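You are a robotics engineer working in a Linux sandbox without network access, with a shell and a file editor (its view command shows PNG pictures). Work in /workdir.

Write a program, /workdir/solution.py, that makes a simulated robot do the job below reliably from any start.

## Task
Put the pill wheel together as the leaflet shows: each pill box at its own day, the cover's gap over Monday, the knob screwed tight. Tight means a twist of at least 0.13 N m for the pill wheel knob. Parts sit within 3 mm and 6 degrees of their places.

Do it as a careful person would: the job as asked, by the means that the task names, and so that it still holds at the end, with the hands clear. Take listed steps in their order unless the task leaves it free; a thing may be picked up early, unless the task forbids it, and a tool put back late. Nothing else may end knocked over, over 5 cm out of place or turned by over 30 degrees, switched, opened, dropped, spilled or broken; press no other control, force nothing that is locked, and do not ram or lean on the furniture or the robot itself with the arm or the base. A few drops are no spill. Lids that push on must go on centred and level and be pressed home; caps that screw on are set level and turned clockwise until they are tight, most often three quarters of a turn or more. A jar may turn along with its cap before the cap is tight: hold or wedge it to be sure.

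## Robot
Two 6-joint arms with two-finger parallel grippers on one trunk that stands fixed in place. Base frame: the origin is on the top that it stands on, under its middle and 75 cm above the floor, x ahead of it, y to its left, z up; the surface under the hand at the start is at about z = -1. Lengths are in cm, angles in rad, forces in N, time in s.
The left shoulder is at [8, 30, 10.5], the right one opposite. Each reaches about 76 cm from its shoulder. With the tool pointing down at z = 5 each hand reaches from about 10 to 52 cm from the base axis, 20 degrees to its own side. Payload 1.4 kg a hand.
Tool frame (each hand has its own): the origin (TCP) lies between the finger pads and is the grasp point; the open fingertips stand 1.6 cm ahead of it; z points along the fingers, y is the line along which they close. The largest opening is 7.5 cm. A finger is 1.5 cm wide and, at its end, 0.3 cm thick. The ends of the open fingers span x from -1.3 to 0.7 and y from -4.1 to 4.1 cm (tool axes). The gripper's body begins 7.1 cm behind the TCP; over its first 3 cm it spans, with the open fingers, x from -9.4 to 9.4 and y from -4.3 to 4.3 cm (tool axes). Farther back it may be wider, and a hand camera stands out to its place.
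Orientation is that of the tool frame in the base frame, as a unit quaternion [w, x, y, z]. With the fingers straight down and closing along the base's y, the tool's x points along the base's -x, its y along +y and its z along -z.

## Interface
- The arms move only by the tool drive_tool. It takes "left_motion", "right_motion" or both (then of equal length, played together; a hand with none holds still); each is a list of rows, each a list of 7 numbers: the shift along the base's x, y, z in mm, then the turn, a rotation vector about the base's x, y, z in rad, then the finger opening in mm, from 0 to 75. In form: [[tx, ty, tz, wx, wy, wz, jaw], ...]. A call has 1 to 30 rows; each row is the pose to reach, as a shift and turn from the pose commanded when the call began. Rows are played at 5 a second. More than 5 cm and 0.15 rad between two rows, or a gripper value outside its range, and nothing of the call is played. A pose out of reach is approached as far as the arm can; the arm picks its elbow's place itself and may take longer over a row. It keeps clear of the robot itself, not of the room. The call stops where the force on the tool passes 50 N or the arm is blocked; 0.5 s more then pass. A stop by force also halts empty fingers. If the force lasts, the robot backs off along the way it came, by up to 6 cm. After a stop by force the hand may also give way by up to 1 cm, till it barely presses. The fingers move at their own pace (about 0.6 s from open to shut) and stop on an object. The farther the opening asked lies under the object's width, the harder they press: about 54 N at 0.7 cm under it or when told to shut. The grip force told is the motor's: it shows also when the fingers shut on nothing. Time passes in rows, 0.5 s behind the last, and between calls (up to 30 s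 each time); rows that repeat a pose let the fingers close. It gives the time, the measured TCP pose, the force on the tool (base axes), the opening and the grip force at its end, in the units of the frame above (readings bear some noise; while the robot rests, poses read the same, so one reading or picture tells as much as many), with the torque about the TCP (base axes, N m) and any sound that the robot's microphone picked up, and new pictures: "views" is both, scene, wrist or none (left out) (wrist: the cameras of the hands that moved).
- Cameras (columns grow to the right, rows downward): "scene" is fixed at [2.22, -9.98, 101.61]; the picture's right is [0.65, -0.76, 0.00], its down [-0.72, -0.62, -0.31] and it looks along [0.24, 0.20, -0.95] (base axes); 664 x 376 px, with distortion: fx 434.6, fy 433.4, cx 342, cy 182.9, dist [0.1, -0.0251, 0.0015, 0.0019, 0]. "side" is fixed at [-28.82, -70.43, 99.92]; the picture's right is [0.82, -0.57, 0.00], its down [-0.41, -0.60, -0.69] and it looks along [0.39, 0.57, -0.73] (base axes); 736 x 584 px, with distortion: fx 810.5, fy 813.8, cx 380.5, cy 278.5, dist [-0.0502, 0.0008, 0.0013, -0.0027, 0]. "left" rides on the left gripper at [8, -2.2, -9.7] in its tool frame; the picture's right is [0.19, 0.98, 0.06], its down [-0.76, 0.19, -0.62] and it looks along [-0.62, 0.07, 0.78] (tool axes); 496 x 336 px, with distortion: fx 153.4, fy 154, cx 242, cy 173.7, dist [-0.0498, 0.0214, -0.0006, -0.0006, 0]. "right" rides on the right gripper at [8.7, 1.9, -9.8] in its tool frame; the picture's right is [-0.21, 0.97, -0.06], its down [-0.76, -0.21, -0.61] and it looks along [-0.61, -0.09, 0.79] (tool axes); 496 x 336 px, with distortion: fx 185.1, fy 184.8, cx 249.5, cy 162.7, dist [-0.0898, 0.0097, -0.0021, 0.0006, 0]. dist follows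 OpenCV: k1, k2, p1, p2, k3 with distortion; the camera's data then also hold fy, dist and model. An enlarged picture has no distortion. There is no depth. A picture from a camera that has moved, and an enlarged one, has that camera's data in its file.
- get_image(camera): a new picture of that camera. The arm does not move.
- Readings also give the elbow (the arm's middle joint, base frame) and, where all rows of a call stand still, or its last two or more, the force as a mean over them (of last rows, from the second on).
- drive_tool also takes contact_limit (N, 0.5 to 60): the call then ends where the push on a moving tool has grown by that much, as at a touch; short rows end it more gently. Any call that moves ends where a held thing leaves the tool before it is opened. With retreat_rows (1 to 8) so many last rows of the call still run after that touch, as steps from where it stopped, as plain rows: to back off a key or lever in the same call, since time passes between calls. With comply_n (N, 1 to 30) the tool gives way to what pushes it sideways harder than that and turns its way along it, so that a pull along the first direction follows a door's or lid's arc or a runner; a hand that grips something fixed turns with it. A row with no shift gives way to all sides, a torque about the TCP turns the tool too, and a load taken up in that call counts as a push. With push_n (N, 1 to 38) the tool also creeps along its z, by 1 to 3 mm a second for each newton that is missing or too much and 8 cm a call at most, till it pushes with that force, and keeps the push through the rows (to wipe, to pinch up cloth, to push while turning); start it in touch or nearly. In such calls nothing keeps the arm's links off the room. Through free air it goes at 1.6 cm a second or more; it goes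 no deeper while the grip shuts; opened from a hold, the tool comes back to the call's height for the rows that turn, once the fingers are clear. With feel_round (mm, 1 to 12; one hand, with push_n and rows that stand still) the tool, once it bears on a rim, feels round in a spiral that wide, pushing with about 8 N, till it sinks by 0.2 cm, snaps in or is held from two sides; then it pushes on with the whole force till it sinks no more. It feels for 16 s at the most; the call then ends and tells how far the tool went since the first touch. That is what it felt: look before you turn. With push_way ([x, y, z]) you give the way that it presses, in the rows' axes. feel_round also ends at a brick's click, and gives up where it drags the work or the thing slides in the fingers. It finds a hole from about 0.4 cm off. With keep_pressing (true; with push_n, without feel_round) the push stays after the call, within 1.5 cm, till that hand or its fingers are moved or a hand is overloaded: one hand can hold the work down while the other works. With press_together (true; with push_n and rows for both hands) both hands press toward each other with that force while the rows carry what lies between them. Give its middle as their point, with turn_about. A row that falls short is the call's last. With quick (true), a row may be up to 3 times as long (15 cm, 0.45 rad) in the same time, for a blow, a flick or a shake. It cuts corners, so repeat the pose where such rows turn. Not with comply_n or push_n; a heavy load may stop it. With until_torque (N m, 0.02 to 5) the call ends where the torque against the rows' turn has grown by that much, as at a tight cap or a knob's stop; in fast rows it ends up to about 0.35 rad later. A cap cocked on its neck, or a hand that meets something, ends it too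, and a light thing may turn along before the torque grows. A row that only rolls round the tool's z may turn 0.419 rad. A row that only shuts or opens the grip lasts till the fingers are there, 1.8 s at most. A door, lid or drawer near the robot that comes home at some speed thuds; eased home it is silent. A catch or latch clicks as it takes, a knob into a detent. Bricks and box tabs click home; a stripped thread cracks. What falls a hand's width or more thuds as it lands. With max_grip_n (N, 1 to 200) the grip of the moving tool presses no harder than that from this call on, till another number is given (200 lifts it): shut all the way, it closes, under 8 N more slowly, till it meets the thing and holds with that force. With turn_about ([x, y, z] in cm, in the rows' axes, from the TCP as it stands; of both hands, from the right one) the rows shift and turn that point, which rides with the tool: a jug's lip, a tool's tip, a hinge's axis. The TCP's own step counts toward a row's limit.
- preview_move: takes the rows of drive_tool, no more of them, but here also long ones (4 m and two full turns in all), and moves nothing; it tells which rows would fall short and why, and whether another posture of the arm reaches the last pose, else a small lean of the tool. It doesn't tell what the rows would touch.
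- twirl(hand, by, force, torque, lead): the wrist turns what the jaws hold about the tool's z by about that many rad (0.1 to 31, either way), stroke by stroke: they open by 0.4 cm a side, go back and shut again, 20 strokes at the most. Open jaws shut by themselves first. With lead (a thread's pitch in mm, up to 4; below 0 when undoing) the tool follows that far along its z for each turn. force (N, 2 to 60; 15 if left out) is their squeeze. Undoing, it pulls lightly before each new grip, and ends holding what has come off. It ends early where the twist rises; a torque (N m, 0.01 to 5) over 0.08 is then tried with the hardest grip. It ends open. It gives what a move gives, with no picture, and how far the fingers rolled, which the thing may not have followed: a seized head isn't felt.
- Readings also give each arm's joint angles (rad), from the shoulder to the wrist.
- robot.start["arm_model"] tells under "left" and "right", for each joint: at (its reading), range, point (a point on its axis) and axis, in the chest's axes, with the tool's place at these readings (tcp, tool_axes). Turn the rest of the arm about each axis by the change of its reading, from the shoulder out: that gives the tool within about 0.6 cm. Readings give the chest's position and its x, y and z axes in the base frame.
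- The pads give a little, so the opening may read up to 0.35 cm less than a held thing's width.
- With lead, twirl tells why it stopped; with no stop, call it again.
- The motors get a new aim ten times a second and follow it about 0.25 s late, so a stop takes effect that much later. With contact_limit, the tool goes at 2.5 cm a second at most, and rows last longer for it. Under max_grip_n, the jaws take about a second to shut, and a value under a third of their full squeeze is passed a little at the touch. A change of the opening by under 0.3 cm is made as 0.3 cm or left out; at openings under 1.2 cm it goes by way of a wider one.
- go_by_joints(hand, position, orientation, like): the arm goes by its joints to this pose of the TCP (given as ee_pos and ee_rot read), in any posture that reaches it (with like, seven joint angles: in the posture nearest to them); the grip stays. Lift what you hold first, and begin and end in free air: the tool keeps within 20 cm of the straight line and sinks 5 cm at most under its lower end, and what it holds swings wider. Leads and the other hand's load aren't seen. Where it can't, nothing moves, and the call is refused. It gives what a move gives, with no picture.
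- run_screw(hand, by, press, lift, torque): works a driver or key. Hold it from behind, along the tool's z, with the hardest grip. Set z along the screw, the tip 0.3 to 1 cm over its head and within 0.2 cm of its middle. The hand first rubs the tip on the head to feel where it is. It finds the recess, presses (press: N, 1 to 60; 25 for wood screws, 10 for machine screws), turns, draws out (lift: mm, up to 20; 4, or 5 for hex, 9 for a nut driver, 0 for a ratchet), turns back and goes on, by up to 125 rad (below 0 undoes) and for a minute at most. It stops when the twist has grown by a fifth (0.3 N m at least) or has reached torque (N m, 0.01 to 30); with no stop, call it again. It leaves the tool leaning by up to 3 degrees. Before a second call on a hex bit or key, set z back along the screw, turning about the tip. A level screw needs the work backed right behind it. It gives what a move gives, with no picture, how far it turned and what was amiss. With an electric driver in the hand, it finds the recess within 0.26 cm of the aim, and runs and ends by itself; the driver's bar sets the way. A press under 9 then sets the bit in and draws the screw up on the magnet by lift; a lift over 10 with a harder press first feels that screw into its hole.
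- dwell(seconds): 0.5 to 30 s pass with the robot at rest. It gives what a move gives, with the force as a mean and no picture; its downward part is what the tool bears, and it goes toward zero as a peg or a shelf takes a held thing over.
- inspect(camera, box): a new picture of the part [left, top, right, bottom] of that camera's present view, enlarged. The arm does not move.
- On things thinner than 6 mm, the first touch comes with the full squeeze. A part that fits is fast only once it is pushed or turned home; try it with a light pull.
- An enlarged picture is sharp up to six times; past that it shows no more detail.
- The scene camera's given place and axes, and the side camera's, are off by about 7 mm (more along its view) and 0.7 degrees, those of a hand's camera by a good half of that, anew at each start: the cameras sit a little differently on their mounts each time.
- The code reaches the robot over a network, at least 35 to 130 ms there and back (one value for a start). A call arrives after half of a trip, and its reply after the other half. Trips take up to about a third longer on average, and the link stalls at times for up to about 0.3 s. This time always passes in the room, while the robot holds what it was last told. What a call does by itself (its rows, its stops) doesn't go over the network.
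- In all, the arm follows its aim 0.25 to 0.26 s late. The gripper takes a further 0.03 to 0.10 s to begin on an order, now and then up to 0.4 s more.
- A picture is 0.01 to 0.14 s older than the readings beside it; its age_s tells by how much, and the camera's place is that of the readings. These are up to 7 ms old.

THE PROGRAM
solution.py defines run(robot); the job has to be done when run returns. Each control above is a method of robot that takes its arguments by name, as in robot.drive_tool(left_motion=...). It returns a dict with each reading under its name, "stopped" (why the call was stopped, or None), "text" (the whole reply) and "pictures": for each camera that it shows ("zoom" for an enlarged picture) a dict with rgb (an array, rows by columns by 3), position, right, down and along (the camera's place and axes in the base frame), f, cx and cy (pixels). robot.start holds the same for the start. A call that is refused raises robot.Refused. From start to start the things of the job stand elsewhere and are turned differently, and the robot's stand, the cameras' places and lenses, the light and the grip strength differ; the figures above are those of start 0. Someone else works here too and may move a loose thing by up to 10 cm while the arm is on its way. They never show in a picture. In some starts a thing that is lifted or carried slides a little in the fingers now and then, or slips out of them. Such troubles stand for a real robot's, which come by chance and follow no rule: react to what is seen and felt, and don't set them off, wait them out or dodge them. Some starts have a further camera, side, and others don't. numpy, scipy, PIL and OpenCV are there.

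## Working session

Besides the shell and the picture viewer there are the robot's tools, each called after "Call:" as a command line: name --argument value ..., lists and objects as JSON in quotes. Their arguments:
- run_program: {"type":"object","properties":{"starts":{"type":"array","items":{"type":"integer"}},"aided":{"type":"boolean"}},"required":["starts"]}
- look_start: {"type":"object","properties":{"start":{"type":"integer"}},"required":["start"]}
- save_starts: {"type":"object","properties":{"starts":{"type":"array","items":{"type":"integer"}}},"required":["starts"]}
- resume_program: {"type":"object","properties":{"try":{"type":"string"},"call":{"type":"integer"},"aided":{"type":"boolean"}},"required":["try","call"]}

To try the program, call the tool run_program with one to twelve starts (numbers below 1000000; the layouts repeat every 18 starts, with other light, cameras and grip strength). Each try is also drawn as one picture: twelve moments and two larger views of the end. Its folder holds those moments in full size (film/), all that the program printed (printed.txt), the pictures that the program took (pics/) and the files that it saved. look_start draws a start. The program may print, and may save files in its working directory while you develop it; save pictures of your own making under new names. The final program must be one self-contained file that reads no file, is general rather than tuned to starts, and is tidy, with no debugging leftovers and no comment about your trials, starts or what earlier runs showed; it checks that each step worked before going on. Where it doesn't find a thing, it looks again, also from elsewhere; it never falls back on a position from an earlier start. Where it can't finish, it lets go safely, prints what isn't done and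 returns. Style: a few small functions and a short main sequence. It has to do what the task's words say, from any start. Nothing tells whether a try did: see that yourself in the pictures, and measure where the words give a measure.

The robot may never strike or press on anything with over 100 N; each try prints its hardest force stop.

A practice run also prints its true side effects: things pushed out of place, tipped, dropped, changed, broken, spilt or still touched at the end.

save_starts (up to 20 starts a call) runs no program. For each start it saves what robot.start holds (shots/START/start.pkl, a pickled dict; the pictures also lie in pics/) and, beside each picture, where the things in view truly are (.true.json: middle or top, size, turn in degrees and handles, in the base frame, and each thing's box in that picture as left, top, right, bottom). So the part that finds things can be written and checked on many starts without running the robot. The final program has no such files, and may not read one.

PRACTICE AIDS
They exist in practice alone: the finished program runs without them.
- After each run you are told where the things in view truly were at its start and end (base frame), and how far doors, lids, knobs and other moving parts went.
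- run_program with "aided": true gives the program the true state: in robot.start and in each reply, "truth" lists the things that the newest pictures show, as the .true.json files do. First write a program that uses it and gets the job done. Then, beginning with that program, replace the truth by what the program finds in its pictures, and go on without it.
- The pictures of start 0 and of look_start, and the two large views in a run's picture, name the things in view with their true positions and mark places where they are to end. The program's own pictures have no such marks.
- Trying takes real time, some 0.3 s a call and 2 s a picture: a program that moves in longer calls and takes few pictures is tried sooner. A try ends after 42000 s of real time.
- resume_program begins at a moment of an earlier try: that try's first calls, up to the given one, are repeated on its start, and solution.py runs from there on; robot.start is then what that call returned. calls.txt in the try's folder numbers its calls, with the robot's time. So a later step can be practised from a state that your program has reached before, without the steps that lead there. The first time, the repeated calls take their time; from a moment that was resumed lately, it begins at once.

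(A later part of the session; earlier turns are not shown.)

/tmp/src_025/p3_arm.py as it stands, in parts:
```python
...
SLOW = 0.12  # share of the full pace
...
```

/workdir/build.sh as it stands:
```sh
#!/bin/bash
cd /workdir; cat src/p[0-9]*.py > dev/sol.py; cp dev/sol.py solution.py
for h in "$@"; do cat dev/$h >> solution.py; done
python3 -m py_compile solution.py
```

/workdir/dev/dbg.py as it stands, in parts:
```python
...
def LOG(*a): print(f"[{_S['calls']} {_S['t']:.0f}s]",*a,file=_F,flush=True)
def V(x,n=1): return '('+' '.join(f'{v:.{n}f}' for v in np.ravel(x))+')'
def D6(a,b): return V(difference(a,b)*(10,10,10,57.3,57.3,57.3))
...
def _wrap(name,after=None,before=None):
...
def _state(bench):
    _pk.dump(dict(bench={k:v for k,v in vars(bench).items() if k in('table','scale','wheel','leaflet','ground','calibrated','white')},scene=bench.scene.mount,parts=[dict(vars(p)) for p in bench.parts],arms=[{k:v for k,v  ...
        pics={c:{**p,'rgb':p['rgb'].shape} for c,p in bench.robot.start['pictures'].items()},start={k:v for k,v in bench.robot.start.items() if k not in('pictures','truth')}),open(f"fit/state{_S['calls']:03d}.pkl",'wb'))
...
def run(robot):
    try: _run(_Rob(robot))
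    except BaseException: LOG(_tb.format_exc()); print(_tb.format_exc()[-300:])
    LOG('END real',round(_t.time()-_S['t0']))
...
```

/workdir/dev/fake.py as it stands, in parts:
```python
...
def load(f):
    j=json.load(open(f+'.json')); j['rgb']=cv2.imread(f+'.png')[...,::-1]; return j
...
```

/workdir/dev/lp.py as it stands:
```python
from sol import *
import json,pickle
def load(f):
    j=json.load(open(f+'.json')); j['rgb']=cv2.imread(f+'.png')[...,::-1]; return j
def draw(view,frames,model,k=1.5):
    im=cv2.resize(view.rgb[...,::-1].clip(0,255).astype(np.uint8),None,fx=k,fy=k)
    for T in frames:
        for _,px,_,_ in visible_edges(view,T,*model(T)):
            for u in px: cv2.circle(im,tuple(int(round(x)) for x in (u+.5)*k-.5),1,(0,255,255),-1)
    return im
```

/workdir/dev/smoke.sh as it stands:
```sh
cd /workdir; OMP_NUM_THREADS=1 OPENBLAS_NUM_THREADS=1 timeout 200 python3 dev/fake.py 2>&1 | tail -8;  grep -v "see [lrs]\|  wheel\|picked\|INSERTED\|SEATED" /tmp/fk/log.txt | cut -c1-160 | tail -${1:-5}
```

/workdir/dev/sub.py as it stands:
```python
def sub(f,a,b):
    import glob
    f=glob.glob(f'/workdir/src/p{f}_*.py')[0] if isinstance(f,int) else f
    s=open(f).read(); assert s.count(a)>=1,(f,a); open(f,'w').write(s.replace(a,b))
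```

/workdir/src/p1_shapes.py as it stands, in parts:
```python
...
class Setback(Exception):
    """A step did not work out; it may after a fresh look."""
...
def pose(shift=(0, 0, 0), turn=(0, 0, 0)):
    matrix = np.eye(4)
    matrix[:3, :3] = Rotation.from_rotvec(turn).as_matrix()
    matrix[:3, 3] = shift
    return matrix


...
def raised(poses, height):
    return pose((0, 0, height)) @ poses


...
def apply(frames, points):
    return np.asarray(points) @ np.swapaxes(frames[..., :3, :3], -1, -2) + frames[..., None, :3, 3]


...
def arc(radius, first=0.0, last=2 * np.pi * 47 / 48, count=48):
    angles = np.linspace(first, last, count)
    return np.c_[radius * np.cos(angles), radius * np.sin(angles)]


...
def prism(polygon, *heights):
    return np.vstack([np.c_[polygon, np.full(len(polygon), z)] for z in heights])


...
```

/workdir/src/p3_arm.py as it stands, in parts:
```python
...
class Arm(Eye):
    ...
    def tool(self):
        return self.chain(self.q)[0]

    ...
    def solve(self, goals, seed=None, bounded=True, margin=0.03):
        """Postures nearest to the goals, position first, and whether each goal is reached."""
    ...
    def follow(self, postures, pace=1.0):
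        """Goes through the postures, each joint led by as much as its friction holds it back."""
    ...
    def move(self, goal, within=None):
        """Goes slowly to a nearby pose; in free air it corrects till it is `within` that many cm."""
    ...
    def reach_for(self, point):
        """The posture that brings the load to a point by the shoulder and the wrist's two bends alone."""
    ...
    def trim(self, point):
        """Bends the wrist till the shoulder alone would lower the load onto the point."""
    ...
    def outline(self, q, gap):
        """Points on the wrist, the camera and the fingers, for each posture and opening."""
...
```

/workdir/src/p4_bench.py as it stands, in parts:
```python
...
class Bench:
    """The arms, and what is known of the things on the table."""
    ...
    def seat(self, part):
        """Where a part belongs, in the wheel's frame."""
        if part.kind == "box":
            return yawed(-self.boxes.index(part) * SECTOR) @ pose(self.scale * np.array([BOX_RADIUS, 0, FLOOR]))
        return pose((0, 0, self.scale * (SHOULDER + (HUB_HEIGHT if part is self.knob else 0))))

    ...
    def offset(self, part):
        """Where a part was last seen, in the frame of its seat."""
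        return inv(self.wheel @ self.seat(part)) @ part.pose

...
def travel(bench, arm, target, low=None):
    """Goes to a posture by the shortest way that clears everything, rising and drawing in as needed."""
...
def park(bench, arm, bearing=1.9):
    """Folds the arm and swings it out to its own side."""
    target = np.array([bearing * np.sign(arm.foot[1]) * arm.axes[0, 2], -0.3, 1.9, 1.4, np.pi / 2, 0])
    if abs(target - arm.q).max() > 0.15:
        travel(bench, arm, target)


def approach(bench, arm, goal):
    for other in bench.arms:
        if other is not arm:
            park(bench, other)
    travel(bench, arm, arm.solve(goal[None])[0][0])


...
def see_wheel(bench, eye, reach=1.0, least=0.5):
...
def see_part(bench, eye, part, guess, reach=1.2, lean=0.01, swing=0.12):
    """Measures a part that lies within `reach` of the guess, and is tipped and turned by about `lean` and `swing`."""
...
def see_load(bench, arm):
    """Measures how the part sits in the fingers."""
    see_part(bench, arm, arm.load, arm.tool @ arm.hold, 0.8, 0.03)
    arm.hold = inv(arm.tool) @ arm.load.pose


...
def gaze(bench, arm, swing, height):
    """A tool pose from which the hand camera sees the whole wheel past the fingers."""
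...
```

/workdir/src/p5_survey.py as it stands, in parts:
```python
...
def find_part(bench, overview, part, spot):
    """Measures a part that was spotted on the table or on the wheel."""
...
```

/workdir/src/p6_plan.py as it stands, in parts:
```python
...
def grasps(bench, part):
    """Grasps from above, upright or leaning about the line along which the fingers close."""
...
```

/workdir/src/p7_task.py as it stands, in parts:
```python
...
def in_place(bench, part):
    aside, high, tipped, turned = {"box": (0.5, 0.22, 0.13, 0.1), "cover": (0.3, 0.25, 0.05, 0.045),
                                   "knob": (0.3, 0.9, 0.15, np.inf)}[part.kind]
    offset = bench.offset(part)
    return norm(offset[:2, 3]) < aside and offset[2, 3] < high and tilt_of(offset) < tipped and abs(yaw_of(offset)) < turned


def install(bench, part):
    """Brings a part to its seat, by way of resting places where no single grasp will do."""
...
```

```bash
cd /workdir; cat > /tmp/e.py <<'E'
from sub import sub
sub(1,'# the grasps chosen since it was last set down','# the grasps chosen for it so far')
sub(6,'''    np.add.at(there[0], part.tried, 3)
''','')
sub(6,'''for grasp in choices], 2) + 4
''','''for grasp in choices], 2) + 4
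    np.add.at(own, part.tried, 1.5)
''')
sub(7,'''    see_wheel(bench, arm, 2.0)
    for attempt in range(10):
        arm.move(bench.wheel @ raised(seat, mouth + 0.5) @ inv(arm.hold), within=0.25)
        see_load(bench, arm)
        aside = arc(0.05 * np.sqrt(max(0, attempt - 1)), 2.4 * attempt, count=1)
        way = apply(seat, prism(aside, mouth, mouth - 0.5, mouth - 0.85))
        for _ in range(2):
            see_wheel(bench, arm)
            arm.trim(apply(bench.wheel, way)[0])
        over = arm.q
        entered, inside = (arm.reach_for(point) for point in apply(bench.wheel, way[1:]))
        arm.follow([over + (entered - over) * (0, 1, 0, 0, 0, 0), inside], SLOW / 2)
        see_load(bench, arm)
        see_wheel(bench, arm)
        if bench.offset(arm.load)[2, 3] < mouth - 0.3:
            return
        arm.follow([over], SLOW)
''','''    see_wheel(bench, arm, 2.0)
    misjudged = np.zeros(2)
    for attempt in range(8):
        aside = arc(0.05 * np.sqrt(max(0, attempt - 1)), 2.4 * attempt, count=1)[0] + attempt % 2 * misjudged
        depth = lower(bench, arm, seat @ pose((*aside, mouth)))
        if depth > 0.3:
            return
        # It rests on the rim, so any depth that it seems to have is an error along the line of sight.
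        sight = (inv(bench.wheel @ seat) @ arm.camera)[:3, 3]
        misjudged = -depth * sight[:2] / sight[2]
        arm.move(raised(arm.tool, 0.7))
''')
sub(7,'''def insert(bench''','''def lower(bench, arm, mouth):
    """Lines the held part up over a pose on the wheel and lowers it gently; tells how far past that pose it got."""
    arm.move(bench.wheel @ raised(mouth, 0.6) @ inv(arm.hold), within=0.25)
    see_load(bench, arm)
    for _ in range(2):
        see_wheel(bench, arm)
        arm.trim((bench.wheel @ mouth)[:3, 3])
    entered, inside = (arm.reach_for((bench.wheel @ raised(mouth, -depth))[:3, 3]) for depth in (0.5, 1.0))
    arm.follow([arm.q + (entered - arm.q) * (0, 1, 0, 0, 0, 0), inside], SLOW / 2)
    see_wheel(bench, arm)
    return -(inv(bench.wheel @ mouth) @ arm.tool @ arm.hold)[2, 3]


def insert(bench''')
sub(7,'''def stroke(arm''','''def misplaced(bench, parts):
    """Looks over the wheel, and gives those of these parts that do not sit in their places."""
    arm = min(bench.arms, key=lambda arm: norm(arm.foot - bench.wheel[:2, 3]))
    arm.jaw = 7.5
    for swing in (0, 0.8):
        if parts:
            approach(bench, arm, gaze(bench, arm, swing, 24))
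            see_wheel(bench, arm, 2.0)
            parts = [part for part in parts if not (on_seat(bench, arm, part) and in_place(bench, part))]
    return parts


def check_boxes(bench):
    for box in misplaced(bench, bench.boxes):
        box.seated = False
    for box in bench.boxes:
        if not box.seated:
            install(bench, box)


def check_cover(bench):
    if misplaced(bench, [bench.cover]):
        raise Setback("the cover's gap is not over Monday")


def stroke(arm''')
sub(7,'''    steps = {"finding the things": take_stock,
             **{f"seating the {part.name}": partial(install, part=part) for part in bench.parts},
             "tightening the knob": tighten,
''','''    steps = {"finding the things": take_stock,
             **{f"seating the {box.name}": partial(install, part=box) for box in bench.boxes},
             "checking the boxes": check_boxes,
             "putting the cover on": partial(install, part=bench.cover),
             "setting the knob on": partial(install, part=bench.knob),
             "tightening the knob": tighten,
             "checking the cover": check_cover,
''')
sub(4,'''def find_mount(arm):''','''def on_seat(bench, eye, part):
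    """Looks for a part where it belongs; tells whether it is there or thereabouts."""
    with suppress(Setback):
        see_part(bench, eye, part, bench.wheel @ bench.seat(part), 0.6, 0.03)
        return True
    return False


def find_mount(arm):''')
sub(5,'''                    find_part(bench, overview, part, spot)
''','''                    find_part(bench, overview, part, spot)
            if part.pose is None and part.tried:
                on_seat(bench, overview.eye, part)
''')
E
PYTHONPATH=dev:$PYTHONPATH python3 /tmp/e.py; cat >> dev/dbg.py <<'E'
_wrap('lower',lambda o,b,bench,arm,m:LOG('LOWER',arm.load.name[:3],V(o*10),D6(inv(bench.wheel@bench.seat(arm.load))@arm.tool@arm.hold,np.eye(4)),'aim',V((inv(bench.seat(arm.load))@m)[:2,3]*10),'cam',V((inv(bench.wheel@m)@arm.camera)[:3,3],0),'L',V((arm.aim-arm.reading)[1]*1000,0)))
_wrap('misplaced',lambda o,b,bench,parts:LOG('MISPLACED',[p.name for p in o],*[D6(bench.offset(p),np.eye(4)) for p in parts]))
E
./build.sh dbg.py; bash dev/smoke.sh 8
```

```text
Looking again: the right arm was stopped: test.
Looking again: the right arm was stopped: test.
The pill wheel is put together.
[349 442s] STROKE gap 3.3783291362927375 False (0.07 0.07 0.07) False
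[359 457s] STROKE gap 3.3783291362927375 False (0.07 0.07 0.07) False
[369 473s] STROKE gap 3.3783291362927375 False (0.07 0.07 0.07) False
[377 485s] STROKE gap 3.3783291362927375 False (0.50) False
[386 498s] STROKE gap 3.3783291362927375 False (0.50) False
[395 511s] STROKE gap 3.3783291362927375 True (0.50) True
[400 516s] MISPLACED [] (0.0 0.0 -1.4 -0.0 0.0 -0.0)
[402 523s] END real 74
```

```bash
cd /workdir; PYTHONPATH=dev:$PYTHONPATH python3 - <<'E'
from sub import sub
sub(7,'''    arm.jaw = 7.5
    for swing in (0, 0.8):''','''    for swing in (0, 0.8):''')
E
./build.sh dbg.py; cat > /tmp/w.py <<'E'
from lp import *
class R:
    def __init__(s,n): s.start=pickle.load(open(f'shots/{n}/start.pkl','rb'))
b=Bench(R(15)); S=pickle.load(open('runs/025_start15/fit/state046.pkl','rb')); vars(b).update(S['bench'])
for p,d in zip(b.parts,S['parts']): vars(p).update(d)
for a,d in zip(b.arms,S['arms']): vars(a).update(d)
a=b.arms[0]; n=np.array([np.cos(.768),np.sin(.768)])
def follow(ps,pace=1):
    way=np.array([a.q,*ps]); P=a.outline(np.linspace(way[:-1],way[1:],40,axis=1).reshape(-1,6),5.5); print(way.round(2),'max along wall normal',(P[...,:2]@n).max().round(1),'min z',P[...,2].min().round(1)); a.reading=ps[-1]-a.bias
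a.follow=follow
a.reading=a.zero.copy(); park(b,a,0); park(b,a)
g=[g for g in grasps(b,b.boxes[0]) if g.price==0]
for x in g:
    q,ok=a.solve(raised(b.boxes[0].pose@x.pose,4)[None])
    if ok[0]: travel(b,a,q[0]); park(b,a)
E
PYTHONPATH=dev:$PYTHONPATH python3 /tmp/w.py
```

```text
[[ 0.03  0.43  1.33  1.32  1.59  0.04]
 [ 0.04 -0.27  2.1   1.27  1.59  0.04]
 [ 0.   -0.33  1.92  1.41  1.57  0.  ]
 [-0.   -0.3   1.9   1.4   1.57  0.  ]] max along wall normal 61.1 min z 9.7
[[ 0.   -0.3   1.9   1.4   1.57  0.  ]
 [-1.9  -0.3   1.9   1.4   1.57  0.  ]] max along wall normal 56.4 min z 14.9
[[-1.9  -0.3   1.9   1.4   1.57  0.  ]
 [-1.9  -0.45  1.73  1.44  1.57  0.  ]
 [ 1.32  0.1   1.34  1.44  1.54  1.93]
 [ 1.33  0.2   1.22  1.44  1.54  1.94]
 [ 1.34  0.4   1.57  1.17  1.57  1.94]] max along wall normal 56.7 min z 5.3
[[ 1.34  0.4   1.57  1.17  1.57  1.94]
 [ 1.33  0.2   1.22  1.44  1.54  1.94]
 [ 1.32  0.1   1.34  1.44  1.54  1.93]
 [-1.9  -0.45  1.73  1.44  1.57  0.  ]
 [-1.9  -0.3   1.9   1.4   1.57  0.  ]] max along wall normal 56.7 min z 5.3
[[-1.9  -0.3   1.9   1.4   1.57  0.  ]
 [-1.9  -0.33  1.92  1.41  1.57  0.  ]
 [ 1.64 -0.28  2.29  1.13  1.57 -0.91]
 [ 1.53  0.55  1.35  1.24  1.57 -1.02]] max along wall normal 56.1 min z 5.3
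[[ 1.53  0.55  1.35  1.24  1.57 -1.02]
 [ 1.64 -0.28  2.29  1.13  1.57 -0.91]
 [-1.9  -0.33  1.92  1.41  1.57  0.  ]
 [-1.9  -0.3   1.9   1.4   1.57  0.  ]] max along wall normal 56.1 min z 5.3
```

Call:
run_program --starts '[15,43,44,45,46,48,49,50,52,42]'

```text
start 15: the program ran to its end; ended at 125 s after 51 calls; force stops 0; side effects: none; picture: runs/026_start15/film.png
truly, at the start (base frame, cm): pill wheel base middle [32.5, -19.7, 3.2], turned -140.0 degrees; monday pill box middle [10.0, -8.3, 0.8], turned -55.0 degrees; tuesday pill box middle [69.6, -32.0, 0.8], turned -40.0 degrees; wednesday pill box middle [16.4, 4.9, 0.8], turned -176.0 degrees; thursday pill box middle [26.3, 9.1, 0.8], turned -146.0 degrees; friday pill box middle [38.6, 3.2, 0.8], turned 5.0 degrees; saturday pill box middle [27.3, -0.8, 0.8], turned 40.0 degrees; sunday pill box middle [52.5, -18.4, 0.8], turned 66.0 degrees; pill wheel cover middle [52.7, -53.8, 0.0], turned 81.0 degrees; pill wheel knob middle [46.8, -34.0, 0.2], turned 119.0 degrees; coaster middle [25.4, 43.3, -0.6], turned 21.0 degrees; pill wheel leaflet middle [64.2, 2.5, 13.3], turned -46.0 degrees
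truly, at the end (base frame, cm): pill wheel base middle [32.5, -19.7, 3.2], turned -140.0 degrees; monday pill box middle [10.0, -8.3, 0.8], turned -55.0 degrees; tuesday pill box middle [69.6, -32.0, 0.8], turned -40.0 degrees; wednesday pill box middle [16.4, 4.9, 0.8], turned -176.0 degrees; thursday pill box middle [26.3, 9.1, 0.8], turned -146.0 degrees; friday pill box middle [38.6, 3.2, 0.8], turned 5.0 degrees; saturday pill box middle [27.3, -0.8, 0.8], turned 40.0 degrees; sunday pill box middle [52.5, -18.4, 0.8], turned 66.0 degrees; pill wheel cover middle [52.7, -53.8, 0.0], turned 81.0 degrees; pill wheel knob middle [46.8, -34.0, 0.2], turned 119.0 degrees; coaster middle [25.4, 43.3, -0.6], turned 21.0 degrees
^^^^^^^^^^^^^^^^^^^^^^^^^^^^^^^^^^^^^^^^^^^^^^^^^^^^^^^^^^^^^^^^^^^^^^^^^^^^^^^^^^^^^^^^^^^^^^^^^^^^^^^^^^^^^^^^^^^^^^^^^^^^^^^^^^^^^^^^^^^^^^^^^^^^^^^^^^^^^^^^^^^^^^^^^^^^^^^^^^^^^^^^^^^^^^^^^^^^^^^
_pickle.PicklingError: Can't pickle <class '<run_path>.View'>: import of module '<run_path>' failed

start 43: the program ran to its end; ended at 120 s after 62 calls; force stops 0; side effects: none; picture: runs/026_start43/film.png
truly, at the start (base frame, cm): pill wheel base middle [30.3, -0.3, 3.1], turned 168.0 degrees; monday pill box middle [37.5, 18.7, 0.8], turned 149.0 degrees; tuesday pill box middle [37.4, 32.0, 0.8], turned -155.0 degrees; wednesday pill box middle [47.8, -25.0, 0.8], turned 96.0 degrees; thursday pill box middle [24.1, 24.8, 0.8], turned 180.0 degrees; friday pill box middle [44.7, -16.7, 0.8], turned 174.0 degrees; saturday pill box middle [27.1, 14.3, 0.8], turned -176.0 degrees; sunday pill box middle [14.5, -11.1, 0.8], turned -165.0 degrees; pill wheel cover middle [25.9, -33.7, 0.0], turned 20.0 degrees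; pill wheel knob middle [16.2, 34.9, 0.2], turned -141.0 degrees; pill wheel leaflet middle [56.7, 14.3, 11.5], turned -73.0 degrees; medicine box middle [65.0, -37.9, 0.3], turned -50.0 degrees; medicine box middle [65.2, -51.3, 0.4], turned -150.0 degrees
truly, at the end (base frame, cm): pill wheel base middle [36.1, 3.0, 3.1], turned 168.0 degrees; monday pill box middle [37.5, 18.7, 0.8], turned 149.0 degrees; tuesday pill box middle [37.4, 32.0, 0.8], turned -155.0 degrees; wednesday pill box middle [47.8, -25.0, 0.8], turned 96.0 degrees; thursday pill box middle [24.1, 24.8, 0.8], turned 180.0 degrees; friday pill box middle [44.7, -16.7, 0.8], turned 174.0 degrees; saturday pill box middle [27.1, 14.3, 0.8], turned -176.0 degrees; sunday pill box middle [14.5, -11.1, 0.8], turned -165.0 degrees; pill wheel cover middle [25.9, -33.7, 0.0], turned 20.0 degrees; pill wheel knob middle [16.2, 34.9, 0.2], turned -141.0 degrees
^^^^^^^^^^^^^^^^^^^^^^^^^^^^^^^^^^^^^^^^^^^^^^^^^^^^^^^^^^^^^^^^^^^^^^^^^^^^^^^^^^^^^^^^^^^^^^^^^^^^^^^^^^^^^^^^^^^^^^^^^^^^^^^^^^^^^^^^^^^^^^^^^^^^^^^^^^^^^^^^^^^^^^^^^^^^^^^^^^^^^^^^^^^^^^^^^^^^^^^
_pickle.PicklingError: Can't pickle <class '<run_path>.View'>: import of module '<run_path>' failed

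start 44: the program ran to its end; ended at 106 s after 52 calls; force stops 0; side effects: none; picture: runs/026_start44/film.png
truly, at the start (base frame, cm): pill wheel base middle [30.9, -11.6, 3.6], turned -170.0 degrees; monday pill box middle [9.0, 9.9, 1.4], turned 9.0 degrees; tuesday pill box middle [38.8, 28.6, 1.4], turned -141.0 degrees; wednesday pill box middle [16.5, -26.2, 1.4], turned 166.0 degrees; thursday pill box middle [24.0, -28.5, 1.4], turned 138.0 degrees; friday pill box middle [41.1, -36.3, 1.4], turned 117.0 degrees; saturday pill box middle [29.1, 3.4, 1.4], turned -179.0 degrees; sunday pill box middle [25.2, 14.0, 1.4], turned -145.0 degrees; pill wheel cover middle [13.7, -46.8, 0.6], turned 43.0 degrees; pill wheel knob middle [17.6, 6.2, 0.8], turned 130.0 degrees; pill wheel leaflet middle [55.8, -13.5, 12.7], turned -95.0 degrees; coaster middle [59.6, 41.3, 0.0], turned -35.0 degrees; medicine box middle [62.0, -51.3, 1.1], turned -55.0 degrees; medicine box middle [60.1, -67.5, 1.0], turned -62.0 degrees
truly, at the end (base frame, cm): pill wheel base middle [30.9, -11.6, 3.6], turned -170.0 degrees; monday pill box middle [9.0, 9.9, 1.4], turned 9.0 degrees; tuesday pill box middle [38.8, 28.6, 1.4], turned -141.0 degrees; wednesday pill box middle [16.5, -26.2, 1.4], turned 166.0 degrees; thursday pill box middle [24.0, -28.5, 1.4], turned 138.0 degrees; friday pill box middle [41.1, -36.3, 1.4], turned 117.0 degrees; saturday pill box middle [29.1, 3.4, 1.4], turned -179.0 degrees; sunday pill box middle [25.2, 14.0, 1.4], turned -145.0 degrees; pill wheel cover middle [13.7, -46.8, 0.6], turned 43.0 degrees; pill wheel knob middle [17.6, 6.2, 0.8], turned 130.0 degrees
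^^^^^^^^^^^^^^^^^^^^^^^^^^^^^^^^^^^^^^^^^^^^^^^^^^^^^^^^^^^^^^^^^^^^^^^^^^^^^^^^^^^^^^^^^^^^^^^^^^^^^^^^^^^^^^^^^^^^^^^^^^^^^^^^^^^^^^^^^^^^^^^^^^^^^^^^^^^^^^^^^^^^^^^^^^^^^^^^^^^^^^^^^^^^^^^^^^^^^^^
_pickle.PicklingError: Can't pickle <class '<run_path>.View'>: import of module '<run_path>' failed

start 45: the program ran to its end; ended at 118 s after 52 calls; force stops 0; side effects: none; picture: runs/026_start45/film.png
truly, at the start (base frame, cm): pill wheel base middle [37.5, -11.9, 3.3], turned -83.0 degrees; monday pill box middle [34.3, 0.1, 1.1], turned 172.0 degrees; tuesday pill box middle [33.9, 15.5, 1.1], turned -74.0 degrees; wednesday pill box middle [38.0, -27.6, 1.1], turned 142.0 degrees; thursday pill box middle [26.4, -31.3, 1.1], turned 89.0 degrees; friday pill box middle [39.9, -44.6, 1.1], turned -75.0 degrees; saturday pill box middle [41.9, 5.4, 1.1], turned -10.0 degrees; sunday pill box middle [19.9, -1.7, 1.1], turned 88.0 degrees; pill wheel cover middle [21.4, -47.3, 0.3], turned 54.0 degrees; pill wheel knob middle [27.8, 15.1, 0.5], turned 131.0 degrees; coaster middle [62.5, 27.3, -0.3], turned -71.0 degrees; pill wheel leaflet middle [60.3, -8.6, 12.7], turned -97.0 degrees; medicine box middle [61.7, -55.9, 0.7], turned -102.0 degrees
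truly, at the end (base frame, cm): pill wheel base middle [37.5, -11.9, 3.3], turned -83.0 degrees; monday pill box middle [34.3, 0.1, 1.1], turned 172.0 degrees; tuesday pill box middle [33.9, 15.5, 1.1], turned -74.0 degrees; wednesday pill box middle [38.0, -27.6, 1.1], turned 142.0 degrees; thursday pill box middle [26.4, -31.3, 1.1], turned 89.0 degrees; friday pill box middle [39.9, -44.6, 1.1], turned -75.0 degrees; saturday pill box middle [41.9, 5.4, 1.1], turned -10.0 degrees; sunday pill box middle [19.9, -1.7, 1.1], turned 88.0 degrees; pill wheel cover middle [21.4, -47.3, 0.3], turned 54.0 degrees; pill wheel knob middle [27.8, 15.1, 0.5], turned 131.0 degrees
^^^^^^^^^^^^^^^^^^^^^^^^^^^^^^^^^^^^^^^^^^^^^^^^^^^^^^^^^^^^^^^^^^^^^^^^^^^^^^^^^^^^^^^^^^^^^^^^^^^^^^^^^^^^^^^^^^^^^^^^^^^^^^^^^^^^^^^^^^^^^^^^^^^^^^^^^^^^^^^^^^^^^^^^^^^^^^^^^^^^^^^^^^^^^^^^^^^^^^^
_pickle.PicklingError: Can't pickle <class '<run_path>.View'>: import of module '<run_path>' failed

start 46: the program ran to its end; ended at 174 s after 110 calls; force stops 0; side effects: none; picture: runs/026_start46/film.png
truly, at the start (base frame, cm): pill wheel base middle [30.0, -3.8, 3.2], turned -104.0 degrees; monday pill box middle [11.8, 13.9, 0.9], turned 152.0 degrees; tuesday pill box middle [40.9, -33.6, 0.9], turned 85.0 degrees; wednesday pill box middle [36.3, 33.5, 0.9], turned -38.0 degrees; thursday pill box middle [15.2, -22.3, 0.9], turned 1.0 degrees; friday pill box middle [36.2, -19.7, 0.9], turned 55.0 degrees; saturday pill box middle [37.3, 12.3, 0.9], turned 141.0 degrees; sunday pill box middle [22.1, 15.6, 0.9], turned -175.0 degrees; pill wheel cover middle [21.7, -39.0, 0.1], turned 35.0 degrees; pill wheel knob middle [37.7, 23.4, 0.4], turned 55.0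 degrees; medicine box middle [58.2, -45.8, 0.5], turned -105.0 degrees; coaster middle [62.2, 42.3, -0.4], turned 54.0 degrees; pill wheel leaflet middle [59.8, -6.2, 12.7], turned -88.0 degrees; medicine box middle [63.2, -62.0, 0.6], turned -142.0 degrees
truly, at the end (base frame, cm): pill wheel base middle [27.0, 1.4, 3.2], turned -104.0 degrees; monday pill box middle [11.8, 13.9, 0.9], turned 152.0 degrees; tuesday pill box middle [40.9, -33.6, 0.9], turned 85.0 degrees; wednesday pill box middle [36.3, 33.5, 0.9], turned -38.0 degrees; thursday pill box middle [15.2, -22.3, 0.9], turned 1.0 degrees; friday pill box middle [36.2, -19.7, 0.9], turned 55.0 degrees; saturday pill box middle [37.3, 12.3, 0.9], turned 141.0 degrees; sunday pill box middle [22.1, 15.6, 0.9], turned -175.0 degrees; pill wheel cover middle [21.7, -39.0, 0.1], turned 35.0 degrees; pill wheel knob middle [37.7, 23.4, 0.4], turned 55.0 degrees
Looking again: the left hand's camera does not find the wheel.
^^^^^^^^^^^^^^^^^^^^^^^^^^^^^^^^^^^^^^^^^^^^^^^^^^^^^^^^^^^^^^^^^^^^^^^^^^^^^^^^^^^^^^^^^^^^^^^^^^^^^^^^^^^^^^^^^^^^^^^^^^^^^^^^^^^^^^^^^^^^^^^^^^^^^^^^^^^^^^^^^^^^^^^^^^^^^^^^^^^^^^^^^^^^^^^^^^^^^^^
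_pickle.PicklingError: Can't pickle <class '<run_path>.View'>: import of module '<run_path>' failed

start 48: the program ran to its end; ended at 150 s after 63 calls; force stops 0; side effects: none; picture: runs/026_start48/film.png
truly, at the start (base frame, cm): pill wheel base middle [34.5, -0.1, 3.0], turned -160.0 degrees; monday pill box middle [17.9, 16.8, 0.7], turned -169.0 degrees; tuesday pill box middle [37.8, 13.7, 0.7], turned 82.0 degrees; wednesday pill box middle [46.3, 23.1, 0.7], turned 81.0 degrees; thursday pill box middle [28.1, 16.5, 0.7], turned 148.0 degrees; friday pill box middle [45.0, -32.3, 0.7], turned 110.0 degrees; saturday pill box middle [21.5, 34.5, 0.7], turned 16.0 degrees; sunday pill box middle [17.4, -19.7, 0.7], turned 42.0 degrees; pill wheel cover middle [26.5, -36.5, -0.1], turned 61.0 degrees; pill wheel knob middle [25.4, -18.4, 0.2], turned 128.0 degrees; pill wheel leaflet middle [58.3, -5.4, 13.4], turned -83.0 degrees; medicine box middle [67.4, -37.1, 0.3], turned -135.0 degrees; coaster middle [61.1, 54.1, -0.6], turned -12.0 degrees; medicine box middle [72.1, -52.4, 0.4], turned -145.0 degrees
truly, at the end (base frame, cm): pill wheel base middle [34.5, -0.1, 3.0], turned -160.0 degrees; monday pill box middle [17.9, 16.8, 0.7], turned -169.0 degrees; tuesday pill box middle [37.8, 13.7, 0.7], turned 82.0 degrees; wednesday pill box middle [46.3, 23.1, 0.7], turned 81.0 degrees; thursday pill box middle [28.1, 16.5, 0.7], turned 148.0 degrees; friday pill box middle [45.0, -32.3, 0.7], turned 110.0 degrees; saturday pill box middle [21.5, 34.5, 0.7], turned 16.0 degrees; sunday pill box middle [17.4, -19.7, 0.7], turned 42.0 degrees; pill wheel cover middle [26.5, -36.5, -0.1], turned 61.0 degrees;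 pill wheel knob middle [25.4, -18.4, 0.2], turned 128.0 degrees
^^^^^^^^^^^^^^^^^^^^^^^^^^^^^^^^^^^^^^^^^^^^^^^^^^^^^^^^^^^^^^^^^^^^^^^^^^^^^^^^^^^^^^^^^^^^^^^^^^^^^^^^^^^^^^^^^^^^^^^^^^^^^^^^^^^^^^^^^^^^^^^^^^^^^^^^^^^^^^^^^^^^^^^^^^^^^^^^^^^^^^^^^^^^^^^^^^^^^^^
_pickle.PicklingError: Can't pickle <class '<run_path>.View'>: import of module '<run_path>' failed

start 49: the program ran to its end; ended at 109 s after 51 calls; force stops 0; side effects: none; picture: runs/026_start49/film.png
truly, at the start (base frame, cm): pill wheel base middle [31.0, -8.1, 3.3], turned -84.0 degrees; monday pill box middle [37.3, 23.6, 0.9], turned 141.0 degrees; tuesday pill box middle [46.7, -32.7, 0.9], turned -70.0 degrees; wednesday pill box middle [33.5, 13.6, 0.9], turned 144.0 degrees; thursday pill box middle [26.3, -28.4, 0.9], turned -15.0 degrees; friday pill box middle [28.9, 21.8, 0.9], turned -175.0 degrees; saturday pill box middle [31.6, 38.9, 0.9], turned 85.0 degrees; sunday pill box middle [15.5, -0.5, 0.9], turned -138.0 degrees; pill wheel cover middle [27.5, -43.3, 0.0], turned 56.0 degrees; pill wheel knob middle [35.0, -21.5, 0.3], turned 167.0 degrees; coaster middle [58.8, 36.3, -0.6], turned -119.0 degrees; medicine box middle [63.0, -45.2, 0.4], turned -100.0 degrees; pill wheel leaflet middle [55.7, 2.4, 13.2], turned -93.0 degrees; medicine box middle [64.3, -62.1, 0.4], turned -108.0 degrees
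truly, at the end (base frame, cm): pill wheel base middle [31.0, -8.1, 3.3], turned -84.0 degrees; monday pill box middle [37.3, 23.6, 0.9], turned 141.0 degrees; tuesday pill box middle [46.7, -32.7, 0.9], turned -70.0 degrees; wednesday pill box middle [33.5, 13.6, 0.9], turned 144.0 degrees; thursday pill box middle [26.3, -28.4, 0.9], turned -15.0 degrees; friday pill box middle [28.9, 21.8, 0.9], turned -175.0 degrees; saturday pill box middle [31.6, 38.9, 0.9], turned 85.0 degrees; sunday pill box middle [15.5, -0.5, 0.9], turned -138.0 degrees; pill wheel cover middle [27.5, -43.3, 0.0], turned 56.0 degrees; pill wheel knob middle [35.0, -21.5, 0.3], turned 167.0 degrees
^^^^^^^^^^^^^^^^^^^^^^^^^^^^^^^^^^^^^^^^^^^^^^^^^^^^^^^^^^^^^^^^^^^^^^^^^^^^^^^^^^^^^^^^^^^^^^^^^^^^^^^^^^^^^^^^^^^^^^^^^^^^^^^^^^^^^^^^^^^^^^^^^^^^^^^^^^^^^^^^^^^^^^^^^^^^^^^^^^^^^^^^^^^^^^^^^^^^^^^
_pickle.PicklingError: Can't pickle <class '<run_path>.View'>: import of module '<run_path>' failed

start 50: the program ran to its end; ended at 106 s after 46 calls; force stops 0; side effects: none; picture: runs/026_start50/film.png
truly, at the start (base frame, cm): pill wheel base middle [38.3, -10.5, 3.3], turned 4.0 degrees; monday pill box middle [44.1, -39.7, 0.8], turned -77.0 degrees; tuesday pill box middle [44.5, 19.3, 0.8], turned -78.0 degrees; wednesday pill box middle [24.2, -14.6, 0.8], turned -104.0 degrees; thursday pill box middle [19.7, -4.7, 0.8], turned -179.0 degrees; friday pill box middle [43.2, -26.9, 0.8], turned 129.0 degrees; saturday pill box middle [30.8, 18.6, 0.8], turned -166.0 degrees; sunday pill box middle [42.7, 6.0, 0.8], turned -26.0 degrees; pill wheel cover middle [28.0, -43.8, -0.1], turned 41.0 degrees; pill wheel knob middle [23.2, 31.8, 0.2], turned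 87.0 degrees; pill wheel leaflet middle [64.2, -8.6, 12.6], turned -93.0 degrees; coaster middle [70.0, 40.7, -0.7], turned -43.0 degrees; medicine box middle [62.2, -52.8, 0.2], turned -129.0 degrees
truly, at the end (base frame, cm): pill wheel base middle [38.3, -10.5, 3.3], turned 4.0 degrees; monday pill box middle [44.1, -39.7, 0.8], turned -77.0 degrees; tuesday pill box middle [44.5, 19.3, 0.8], turned -78.0 degrees; wednesday pill box middle [24.2, -14.6, 0.8], turned -104.0 degrees; thursday pill box middle [19.7, -4.7, 0.8], turned -179.0 degrees; friday pill box middle [43.2, -26.9, 0.8], turned 129.0 degrees; saturday pill box middle [30.8, 18.6, 0.8], turned -166.0 degrees; sunday pill box middle [42.7, 6.0, 0.8], turned -26.0 degrees; pill wheel cover middle [28.0, -43.8, -0.1], turned 41.0 degrees; pill wheel knob middle [23.2, 31.8, 0.2], turned 87.0 degrees
^^^^^^^^^^^^^^^^^^^^^^^^^^^^^^^^^^^^^^^^^^^^^^^^^^^^^^^^^^^^^^^^^^^^^^^^^^^^^^^^^^^^^^^^^^^^^^^^^^^^^^^^^^^^^^^^^^^^^^^^^^^^^^^^^^^^^^^^^^^^^^^^^^^^^^^^^^^^^^^^^^^^^^^^^^^^^^^^^^^^^^^^^^^^^^^^^^^^^^^
_pickle.PicklingError: Can't pickle <class '<run_path>.View'>: import of module '<run_path>' failed

start 52: the program ran to its end; ended at 129 s after 56 calls; force stops 0; side effects: none; picture: runs/026_start52/film.png
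truly, at the start (base frame, cm): pill wheel base middle [37.9, -10.8, 3.3], turned -17.0 degrees; monday pill box middle [43.7, 10.0, 0.8], turned 175.0 degrees; tuesday pill box middle [24.1, 13.8, 0.8], turned -170.0 degrees; wednesday pill box middle [32.8, 17.2, 0.8], turned 69.0 degrees; thursday pill box middle [22.5, -18.7, 0.8], turned -148.0 degrees; friday pill box middle [22.4, 32.0, 0.8], turned 17.0 degrees; saturday pill box middle [17.8, 13.7, 0.8], turned 17.0 degrees; sunday pill box middle [42.8, -35.1, 0.8], turned -88.0 degrees; pill wheel cover middle [22.0, -42.8, -0.1], turned 14.0 degrees; pill wheel knob middle [34.4, -23.9, 0.2], turned -35.0 degrees; medicine box middle [60.9, -44.3, 0.2], turned -35.0 degrees; pill wheel leaflet middle [63.1, -9.6, 12.3], turned -92.0 degrees; coaster middle [65.0, 42.1, -0.7], turned -35.0 degrees; medicine box middle [62.4, -62.3, 0.2], turned -110.0 degrees
truly, at the end (base frame, cm): pill wheel base middle [37.9, -10.8, 3.3], turned -17.0 degrees; monday pill box middle [43.7, 10.0, 0.8], turned 175.0 degrees; tuesday pill box middle [24.1, 13.8, 0.8], turned -170.0 degrees; wednesday pill box middle [32.8, 17.2, 0.8], turned 69.0 degrees; thursday pill box middle [22.5, -18.7, 0.8], turned -148.0 degrees; friday pill box middle [22.4, 32.0, 0.8], turned 17.0 degrees; saturday pill box middle [17.8, 13.7, 0.8], turned 17.0 degrees; sunday pill box middle [42.8, -35.1, 0.8], turned -88.0 degrees; pill wheel cover middle [22.0, -42.8, -0.1], turned 14.0 degrees; pill wheel knob middle [34.4, -23.9, 0.2], turned -35.0 degrees
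^^^^^^^^^^^^^^^^^^^^^^^^^^^^^^^^^^^^^^^^^^^^^^^^^^^^^^^^^^^^^^^^^^^^^^^^^^^^^^^^^^^^^^^^^^^^^^^^^^^^^^^^^^^^^^^^^^^^^^^^^^^^^^^^^^^^^^^^^^^^^^^^^^^^^^^^^^^^^^^^^^^^^^^^^^^^^^^^^^^^^^^^^^^^^^^^^^^^^^^
_pickle.PicklingError: Can't pickle <class '<run_path>.View'>: import of module '<run_path>' failed

start 42: the program ran to its end; ended at 100 s after 44 calls; force stops 0; side effects: none; picture: runs/026_start42/film.png
truly, at the start (base frame, cm): pill wheel base middle [34.4, 25.5, 3.8], turned 9.0 degrees; monday pill box middle [44.8, 42.8, 1.5], turned 32.0 degrees; tuesday pill box middle [25.8, 52.0, 1.5], turned -171.0 degrees; wednesday pill box middle [34.6, -8.7, 1.5], turned 91.0 degrees; thursday pill box middle [36.0, 68.7, 1.5], turned -69.0 degrees; friday pill box middle [48.0, 16.1, 1.5], turned 130.0 degrees; saturday pill box middle [34.5, 2.1, 1.5], turned -20.0 degrees; sunday pill box middle [25.8, 41.4, 1.5], turned -154.0 degrees; pill wheel cover middle [16.0, 0.4, 0.7], turned -2.0 degrees; pill wheel knob middle [52.6, 54.1, 0.9], turned -94.0 degrees; medicine box middle [67.6, -24.1, 1.1], turned -127.0 degrees; pill wheel leaflet middle [66.7, 13.3, 13.5], turned -91.0 degrees; medicine box middle [67.2, -37.7, 1.2], turned -109.0 degrees
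truly, at the end (base frame, cm): pill wheel base middle [34.4, 25.5, 3.8], turned 9.0 degrees; monday pill box middle [44.8, 42.8, 1.5], turned 32.0 degrees; tuesday pill box middle [25.8, 52.0, 1.5], turned -171.0 degrees; wednesday pill box middle [34.6, -8.7, 1.5], turned 91.0 degrees; thursday pill box middle [36.0, 68.7, 1.5], turned -69.0 degrees; friday pill box middle [48.0, 16.1, 1.5], turned 130.0 degrees; saturday pill box middle [34.5, 2.1, 1.5], turned -20.0 degrees; sunday pill box middle [25.8, 41.4, 1.5], turned -154.0 degrees; pill wheel cover middle [16.0, 0.4, 0.7], turned -2.0 degrees; pill wheel knob middle [52.6, 54.1, 0.9], turned -94.0 degrees
^^^^^^^^^^^^^^^^^^^^^^^^^^^^^^^^^^^^^^^^^^^^^^^^^^^^^^^^^^^^^^^^^^^^^^^^^^^^^^^^^^^^^^^^^^^^^^^^^^^^^^^^^^^^^^^^^^^^^^^^^^^^^^^^^^^^^^^^^^^^^^^^^^^^^^^^^^^^^^^^^^^^^^^^^^^^^^^^^^^^^^^^^^^^^^^^^^^^^^^
_pickle.PicklingError: Can't pickle <class '<run_path>.View'>: import of module '<run_path>' failed
```

```bash
cd /workdir; sed -i "s/not in('robot','load','reply','lens')/not in('robot','load','reply','lens','view')/; s/print(_tb.format_exc()\[-300:\])/print(_tb.format_exc().strip().split('\\\\n')[-1][:150])/" dev/dbg.py; grep -n "format_exc" dev/dbg.py | cut -c1-200; for s in 15 43 44 45 46 48 49 50 52 42; do echo "$s: $(grep -c SETBACK runs/026_start$s/log.txt) setbacks; $(grep 'calib' runs/026_start$s/log.txt | sed 's/\[[0-9]* [0-9]*s\] calib//' | tr '\n' ' ' | cut -c1-260)"; done; grep -v "see s" runs/026_start43/log.txt | cut -c1-110 | sed -n 3,28p
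```

```text
56:    except BaseException: LOG(_tb.format_exc()); print(_tb.format_exc().strip().split('\n')[-1][:150])
15: 2 setbacks;  resid max (2.0) at 3 of 89 rms (0.62)  ['(22 3 1 -61 30 21)', '(-17 -2 3 -27 -3 8)'] table (-0.44) dia (18.67) wheel (33.3 -20.1) (-140.6)     _pk.dump(dict(bench={k:v for k,v in vars(bench).items() if k in('table','scale','wheel','leaflet','ground','calibrat
43: 16 setbacks;  resid max (2.1) at 30 of 83 rms (0.56)  ['(12 -5 6 -11 -12 -53)', '(-0 2 4 25 39 -19)'] table (-0.50) dia (18.27) wheel (36.0 2.6) (167.5)     _pk.dump(dict(bench={k:v for k,v in vars(bench).items() if k in('table','scale','wheel','leaflet','ground','calibrat
44: 6 setbacks;  resid max (3.0) at 29 of 89 rms (0.80)  ['(-49 27 3 83 13 -20)', '(8 -6 17 -17 -6 48)'] table (0.10) dia (17.73) wheel (30.9 -11.0) (-168.6)     _pk.dump(dict(bench={k:v for k,v in vars(bench).items() if k in('table','scale','wheel','leaflet','ground','calibr
45: 0 setbacks;  resid max (2.0) at 48 of 89 rms (0.60)  ['(-2 -1 11 -6 56 -10)', '(22 -3 3 -36 25 26)'] table (-0.51) dia (17.91) wheel (38.2 -11.4) (-82.6)     _pk.dump(dict(bench={k:v for k,v in vars(bench).items() if k in('table','scale','wheel','leaflet','ground','calibr
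46: 51 setbacks; [69 83s] SETBACK calibrate the left hand's camera does not find the wheel share 0.16  resid max (1.7) at 53 of 89 rms (0.64)  ['(9 6 0 -26 24 16)', '(-13 12 -0 -1 13 22)'] table (-0.20) dia (17.94) wheel (27.5 1.3) (-104.4)     _pk.dump(dict(bench={k:v for k,v
48: 6 setbacks;  resid max (3.0) at 48 of 89 rms (0.74)  ['(-41 14 -5 52 -15 -47)', '(22 -4 5 -26 9 2)'] table (-0.47) dia (18.01) wheel (34.6 0.5) (-159.3)     _pk.dump(dict(bench={k:v for k,v in vars(bench).items() if k in('table','scale','wheel','leaflet','ground','calibra
49: 5 setbacks;  resid max (3.1) at 29 of 89 rms (0.74)  ['(-51 25 -5 46 -9 -26)', '(42 -9 1 -65 17 -36)'] table (-0.51) dia (19.47) wheel (31.8 -7.3) (-82.7)     _pk.dump(dict(bench={k:v for k,v in vars(bench).items() if k in('table','scale','wheel','leaflet','ground','calib
50: 0 setbacks;  resid max (2.2) at 53 of 89 rms (0.63)  ['(-33 12 -8 28 -7 38)', '(6 2 -4 -29 -18 26)'] table (-0.44) dia (19.41) wheel (38.9 -10.0) (4.8)     _pk.dump(dict(bench={k:v for k,v in vars(bench).items() if k in('table','scale','wheel','leaflet','ground','calibrat
52: 2 setbacks;  resid max (2.1) at 53 of 89 rms (0.65)  ['(-5 4 6 9 7 -20)', '(25 -6 13 -18 50 -31)'] table (-0.72) dia (19.67) wheel (38.0 -10.8) (-16.4)     _pk.dump(dict(bench={k:v for k,v in vars(bench).items() if k in('table','scale','wheel','leaflet','ground','calibrat
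42: 0 setbacks;  resid max (3.1) at 65 of 89 rms (0.60)  ['(-8 -7 9 22 -11 -15)', '(0 -7 19 20 -12 -56)'] table (0.04) dia (18.09) wheel (34.0 25.6) (9.2)     _pk.dump(dict(bench={k:v for k,v in vars(bench).items() if k in('table','scale','wheel','leaflet','ground','calibrate
[11 22s]   wheel 0.89 d (-3.3 -3.0 18.7 0.2 0.1 -1.2)
[14 30s] mount left 0.96 (3.6 -3.9 3.9 0.0 0.0 -0.1)
[15 30s] SETBACK see_wheel the wheel is not where it was share 0.09
[16 30s] SETBACK see_wheel the wheel is not where it was share 0.11
[17 30s] SETBACK see_wheel the wheel is not where it was share 0.11
[18 30s] SETBACK see_wheel the wheel is not where it was share 0.17
[19 30s] SETBACK see_wheel the wheel is not where it was share 0.19
[20 30s] SETBACK see_wheel the wheel is not where it was share 0.11
[21 30s] SETBACK see_wheel the wheel is not where it was share 0.10
[23 38s] SETBACK see_wheel the wheel is not where it was share 0.11
[24 38s] SETBACK see_wheel the wheel is not where it was share 0.14
[25 38s] SETBACK see_wheel the wheel is not where it was share 0.19
[26 38s]   wheel 0.94 d (43.9 19.1 -2.6 -0.1 3.2 -1.0)
[28 44s]   wheel 0.91 d (1.3 -1.3 0.7 -0.6 -0.3 -0.2)
[30 48s]   wheel 0.91 d (1.3 -4.0 -1.6 0.5 0.8 0.4)
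[32 51s]   wheel 0.94 d (0.8 2.0 -0.5 0.3 0.4 -0.0)
[37 67s] mount right 0.97 (1.3 2.0 -0.3 0.0 -0.0 -0.1)
[38 67s] SETBACK see_wheel the wheel is not where it was share 0.07
[39 67s] SETBACK see_wheel the wheel is not where it was share 0.07
[40 67s] SETBACK see_wheel the wheel is not where it was share 0.08
[41 67s] SETBACK see_wheel the wheel is not where it was share 0.08
[42 67s] SETBACK see_wheel the wheel is not where it was share 0.09
[43 67s]   wheel 0.95 d (43.7 18.8 -6.1 -0.6 3.2 0.6)
[45 76s]   wheel 0.98 d (3.0 5.0 3.9 0.3 -0.5 0.2)
[47 79s]   wheel 0.95 d (3.1 -2.4 5.4 0.5 -0.4 0.1)
[49 83s]   wheel 0.97 d (-4.3 1.1 -7.0 -0.6 0.3 0.1)
```

```bash
cd /workdir; PYTHONPATH=dev:$PYTHONPATH python3 - <<'E'
from sub import sub
sub(4,'''    with suppress(Setback):
        see_wheel(bench, bench.scene)
''','''    if bench.overview.eye is bench.scene:
        see_wheel(bench, bench.scene)
''')
E
./build.sh dbg.py; cat dev/fake.py | head -30; bash dev/smoke.sh 2
```

```text
# smoke test of solution.py: python3 fake.py [start]  (kinematic stand-in, hand fits return the guess)
import sys,os,pickle,json,numpy as np,cv2,importlib.util
st=int(sys.argv[1]) if sys.argv[1:] else 34
os.makedirs('/tmp/fk',exist_ok=True); os.chdir('/tmp/fk')
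sp=importlib.util.spec_from_file_location('S','/workdir/solution.py');S=importlib.util.module_from_spec(sp);sys.modules['S']=S;sp.loader.exec_module(S)
def load(f):
    j=json.load(open(f+'.json')); j['rgb']=cv2.imread(f+'.png')[...,::-1]; return j
B=[];_bi=S.Bench.__init__
def bi(s,r): _bi(s,r);B.append(s)
S.Bench.__init__=bi
class R:
    class Refused(Exception): pass
    def __init__(s):
        s.start=pickle.load(open(f'/workdir/shots/{st}/start.pkl','rb'));s.o={k:v for k,v in s.start.items() if k not in('pictures','truth')};s.o['text']='';s.o['stopped']=None
        s.a={n:S.Arm(s,n) for n in('left','right')};s.c={n:a.tool for n,a in s.a.items()};s.n=0;s.turns=0
        s.whole=load(f'/workdir/runs/022_start{st}/pics/005_zoom')
    def drive_tool(s,views=None,max_grip_n=None,**k):
        s.n+=1
        for key,rows in k.items():
            n=key[:-7];a=s.a[n];r=np.array(rows);assert len(r)<=30
            d=np.diff(np.vstack([np.zeros(7),r]),axis=0);assert np.linalg.norm(d[:,:3],axis=1).max()<=50
            T=S.pose(turn=r[-1,3:6])@s.c[n];T[:3,3]=s.c[n][:3,3]+r[-1,:3]/10
            for row in r[::2].tolist()+[r[-1]]:
                G=S.pose(turn=row[3:6])@s.c[n];G[:3,3]=s.c[n][:3,3]+np.array(row[:3])/10;a.reading=a.solve(G[None],a.q,False)[0][0]
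            s.c[n]=T;x,y,z,w=S.Rotation.from_matrix(a.tool[:3,:3]).as_quat()
            b=B[-1];nxt=next((p for p in b.parts if not p.seated),b.knob)
            gap=r[-1,6]/10 or W[0]
            if nxt is b.knob and b.knob.seated and not r[-1,6]: s.turns+=1
            s.o.update({n+'_ee_pos':a.tool[:3,3],n+'_ee_rot':[w,x,y,z],n+'_joint angles':np.insert(a.q,2,0),n+'_finger_gap':gap,n+'_torque':[0,0,.5 if s.turns>30 else .07],'t':s.o['t']+len(r)/5+.5})
        return dict(s.o,stopped='test' if s.n in(70,131) else None)
Looking again: the right arm was stopped: test.
Looking again: the right arm was stopped: test.
The pill wheel is put together.
[400 516s] MISPLACED [] (0.0 0.0 -1.4 -0.0 0.0 -0.0)
[402 523s] END real 75
```

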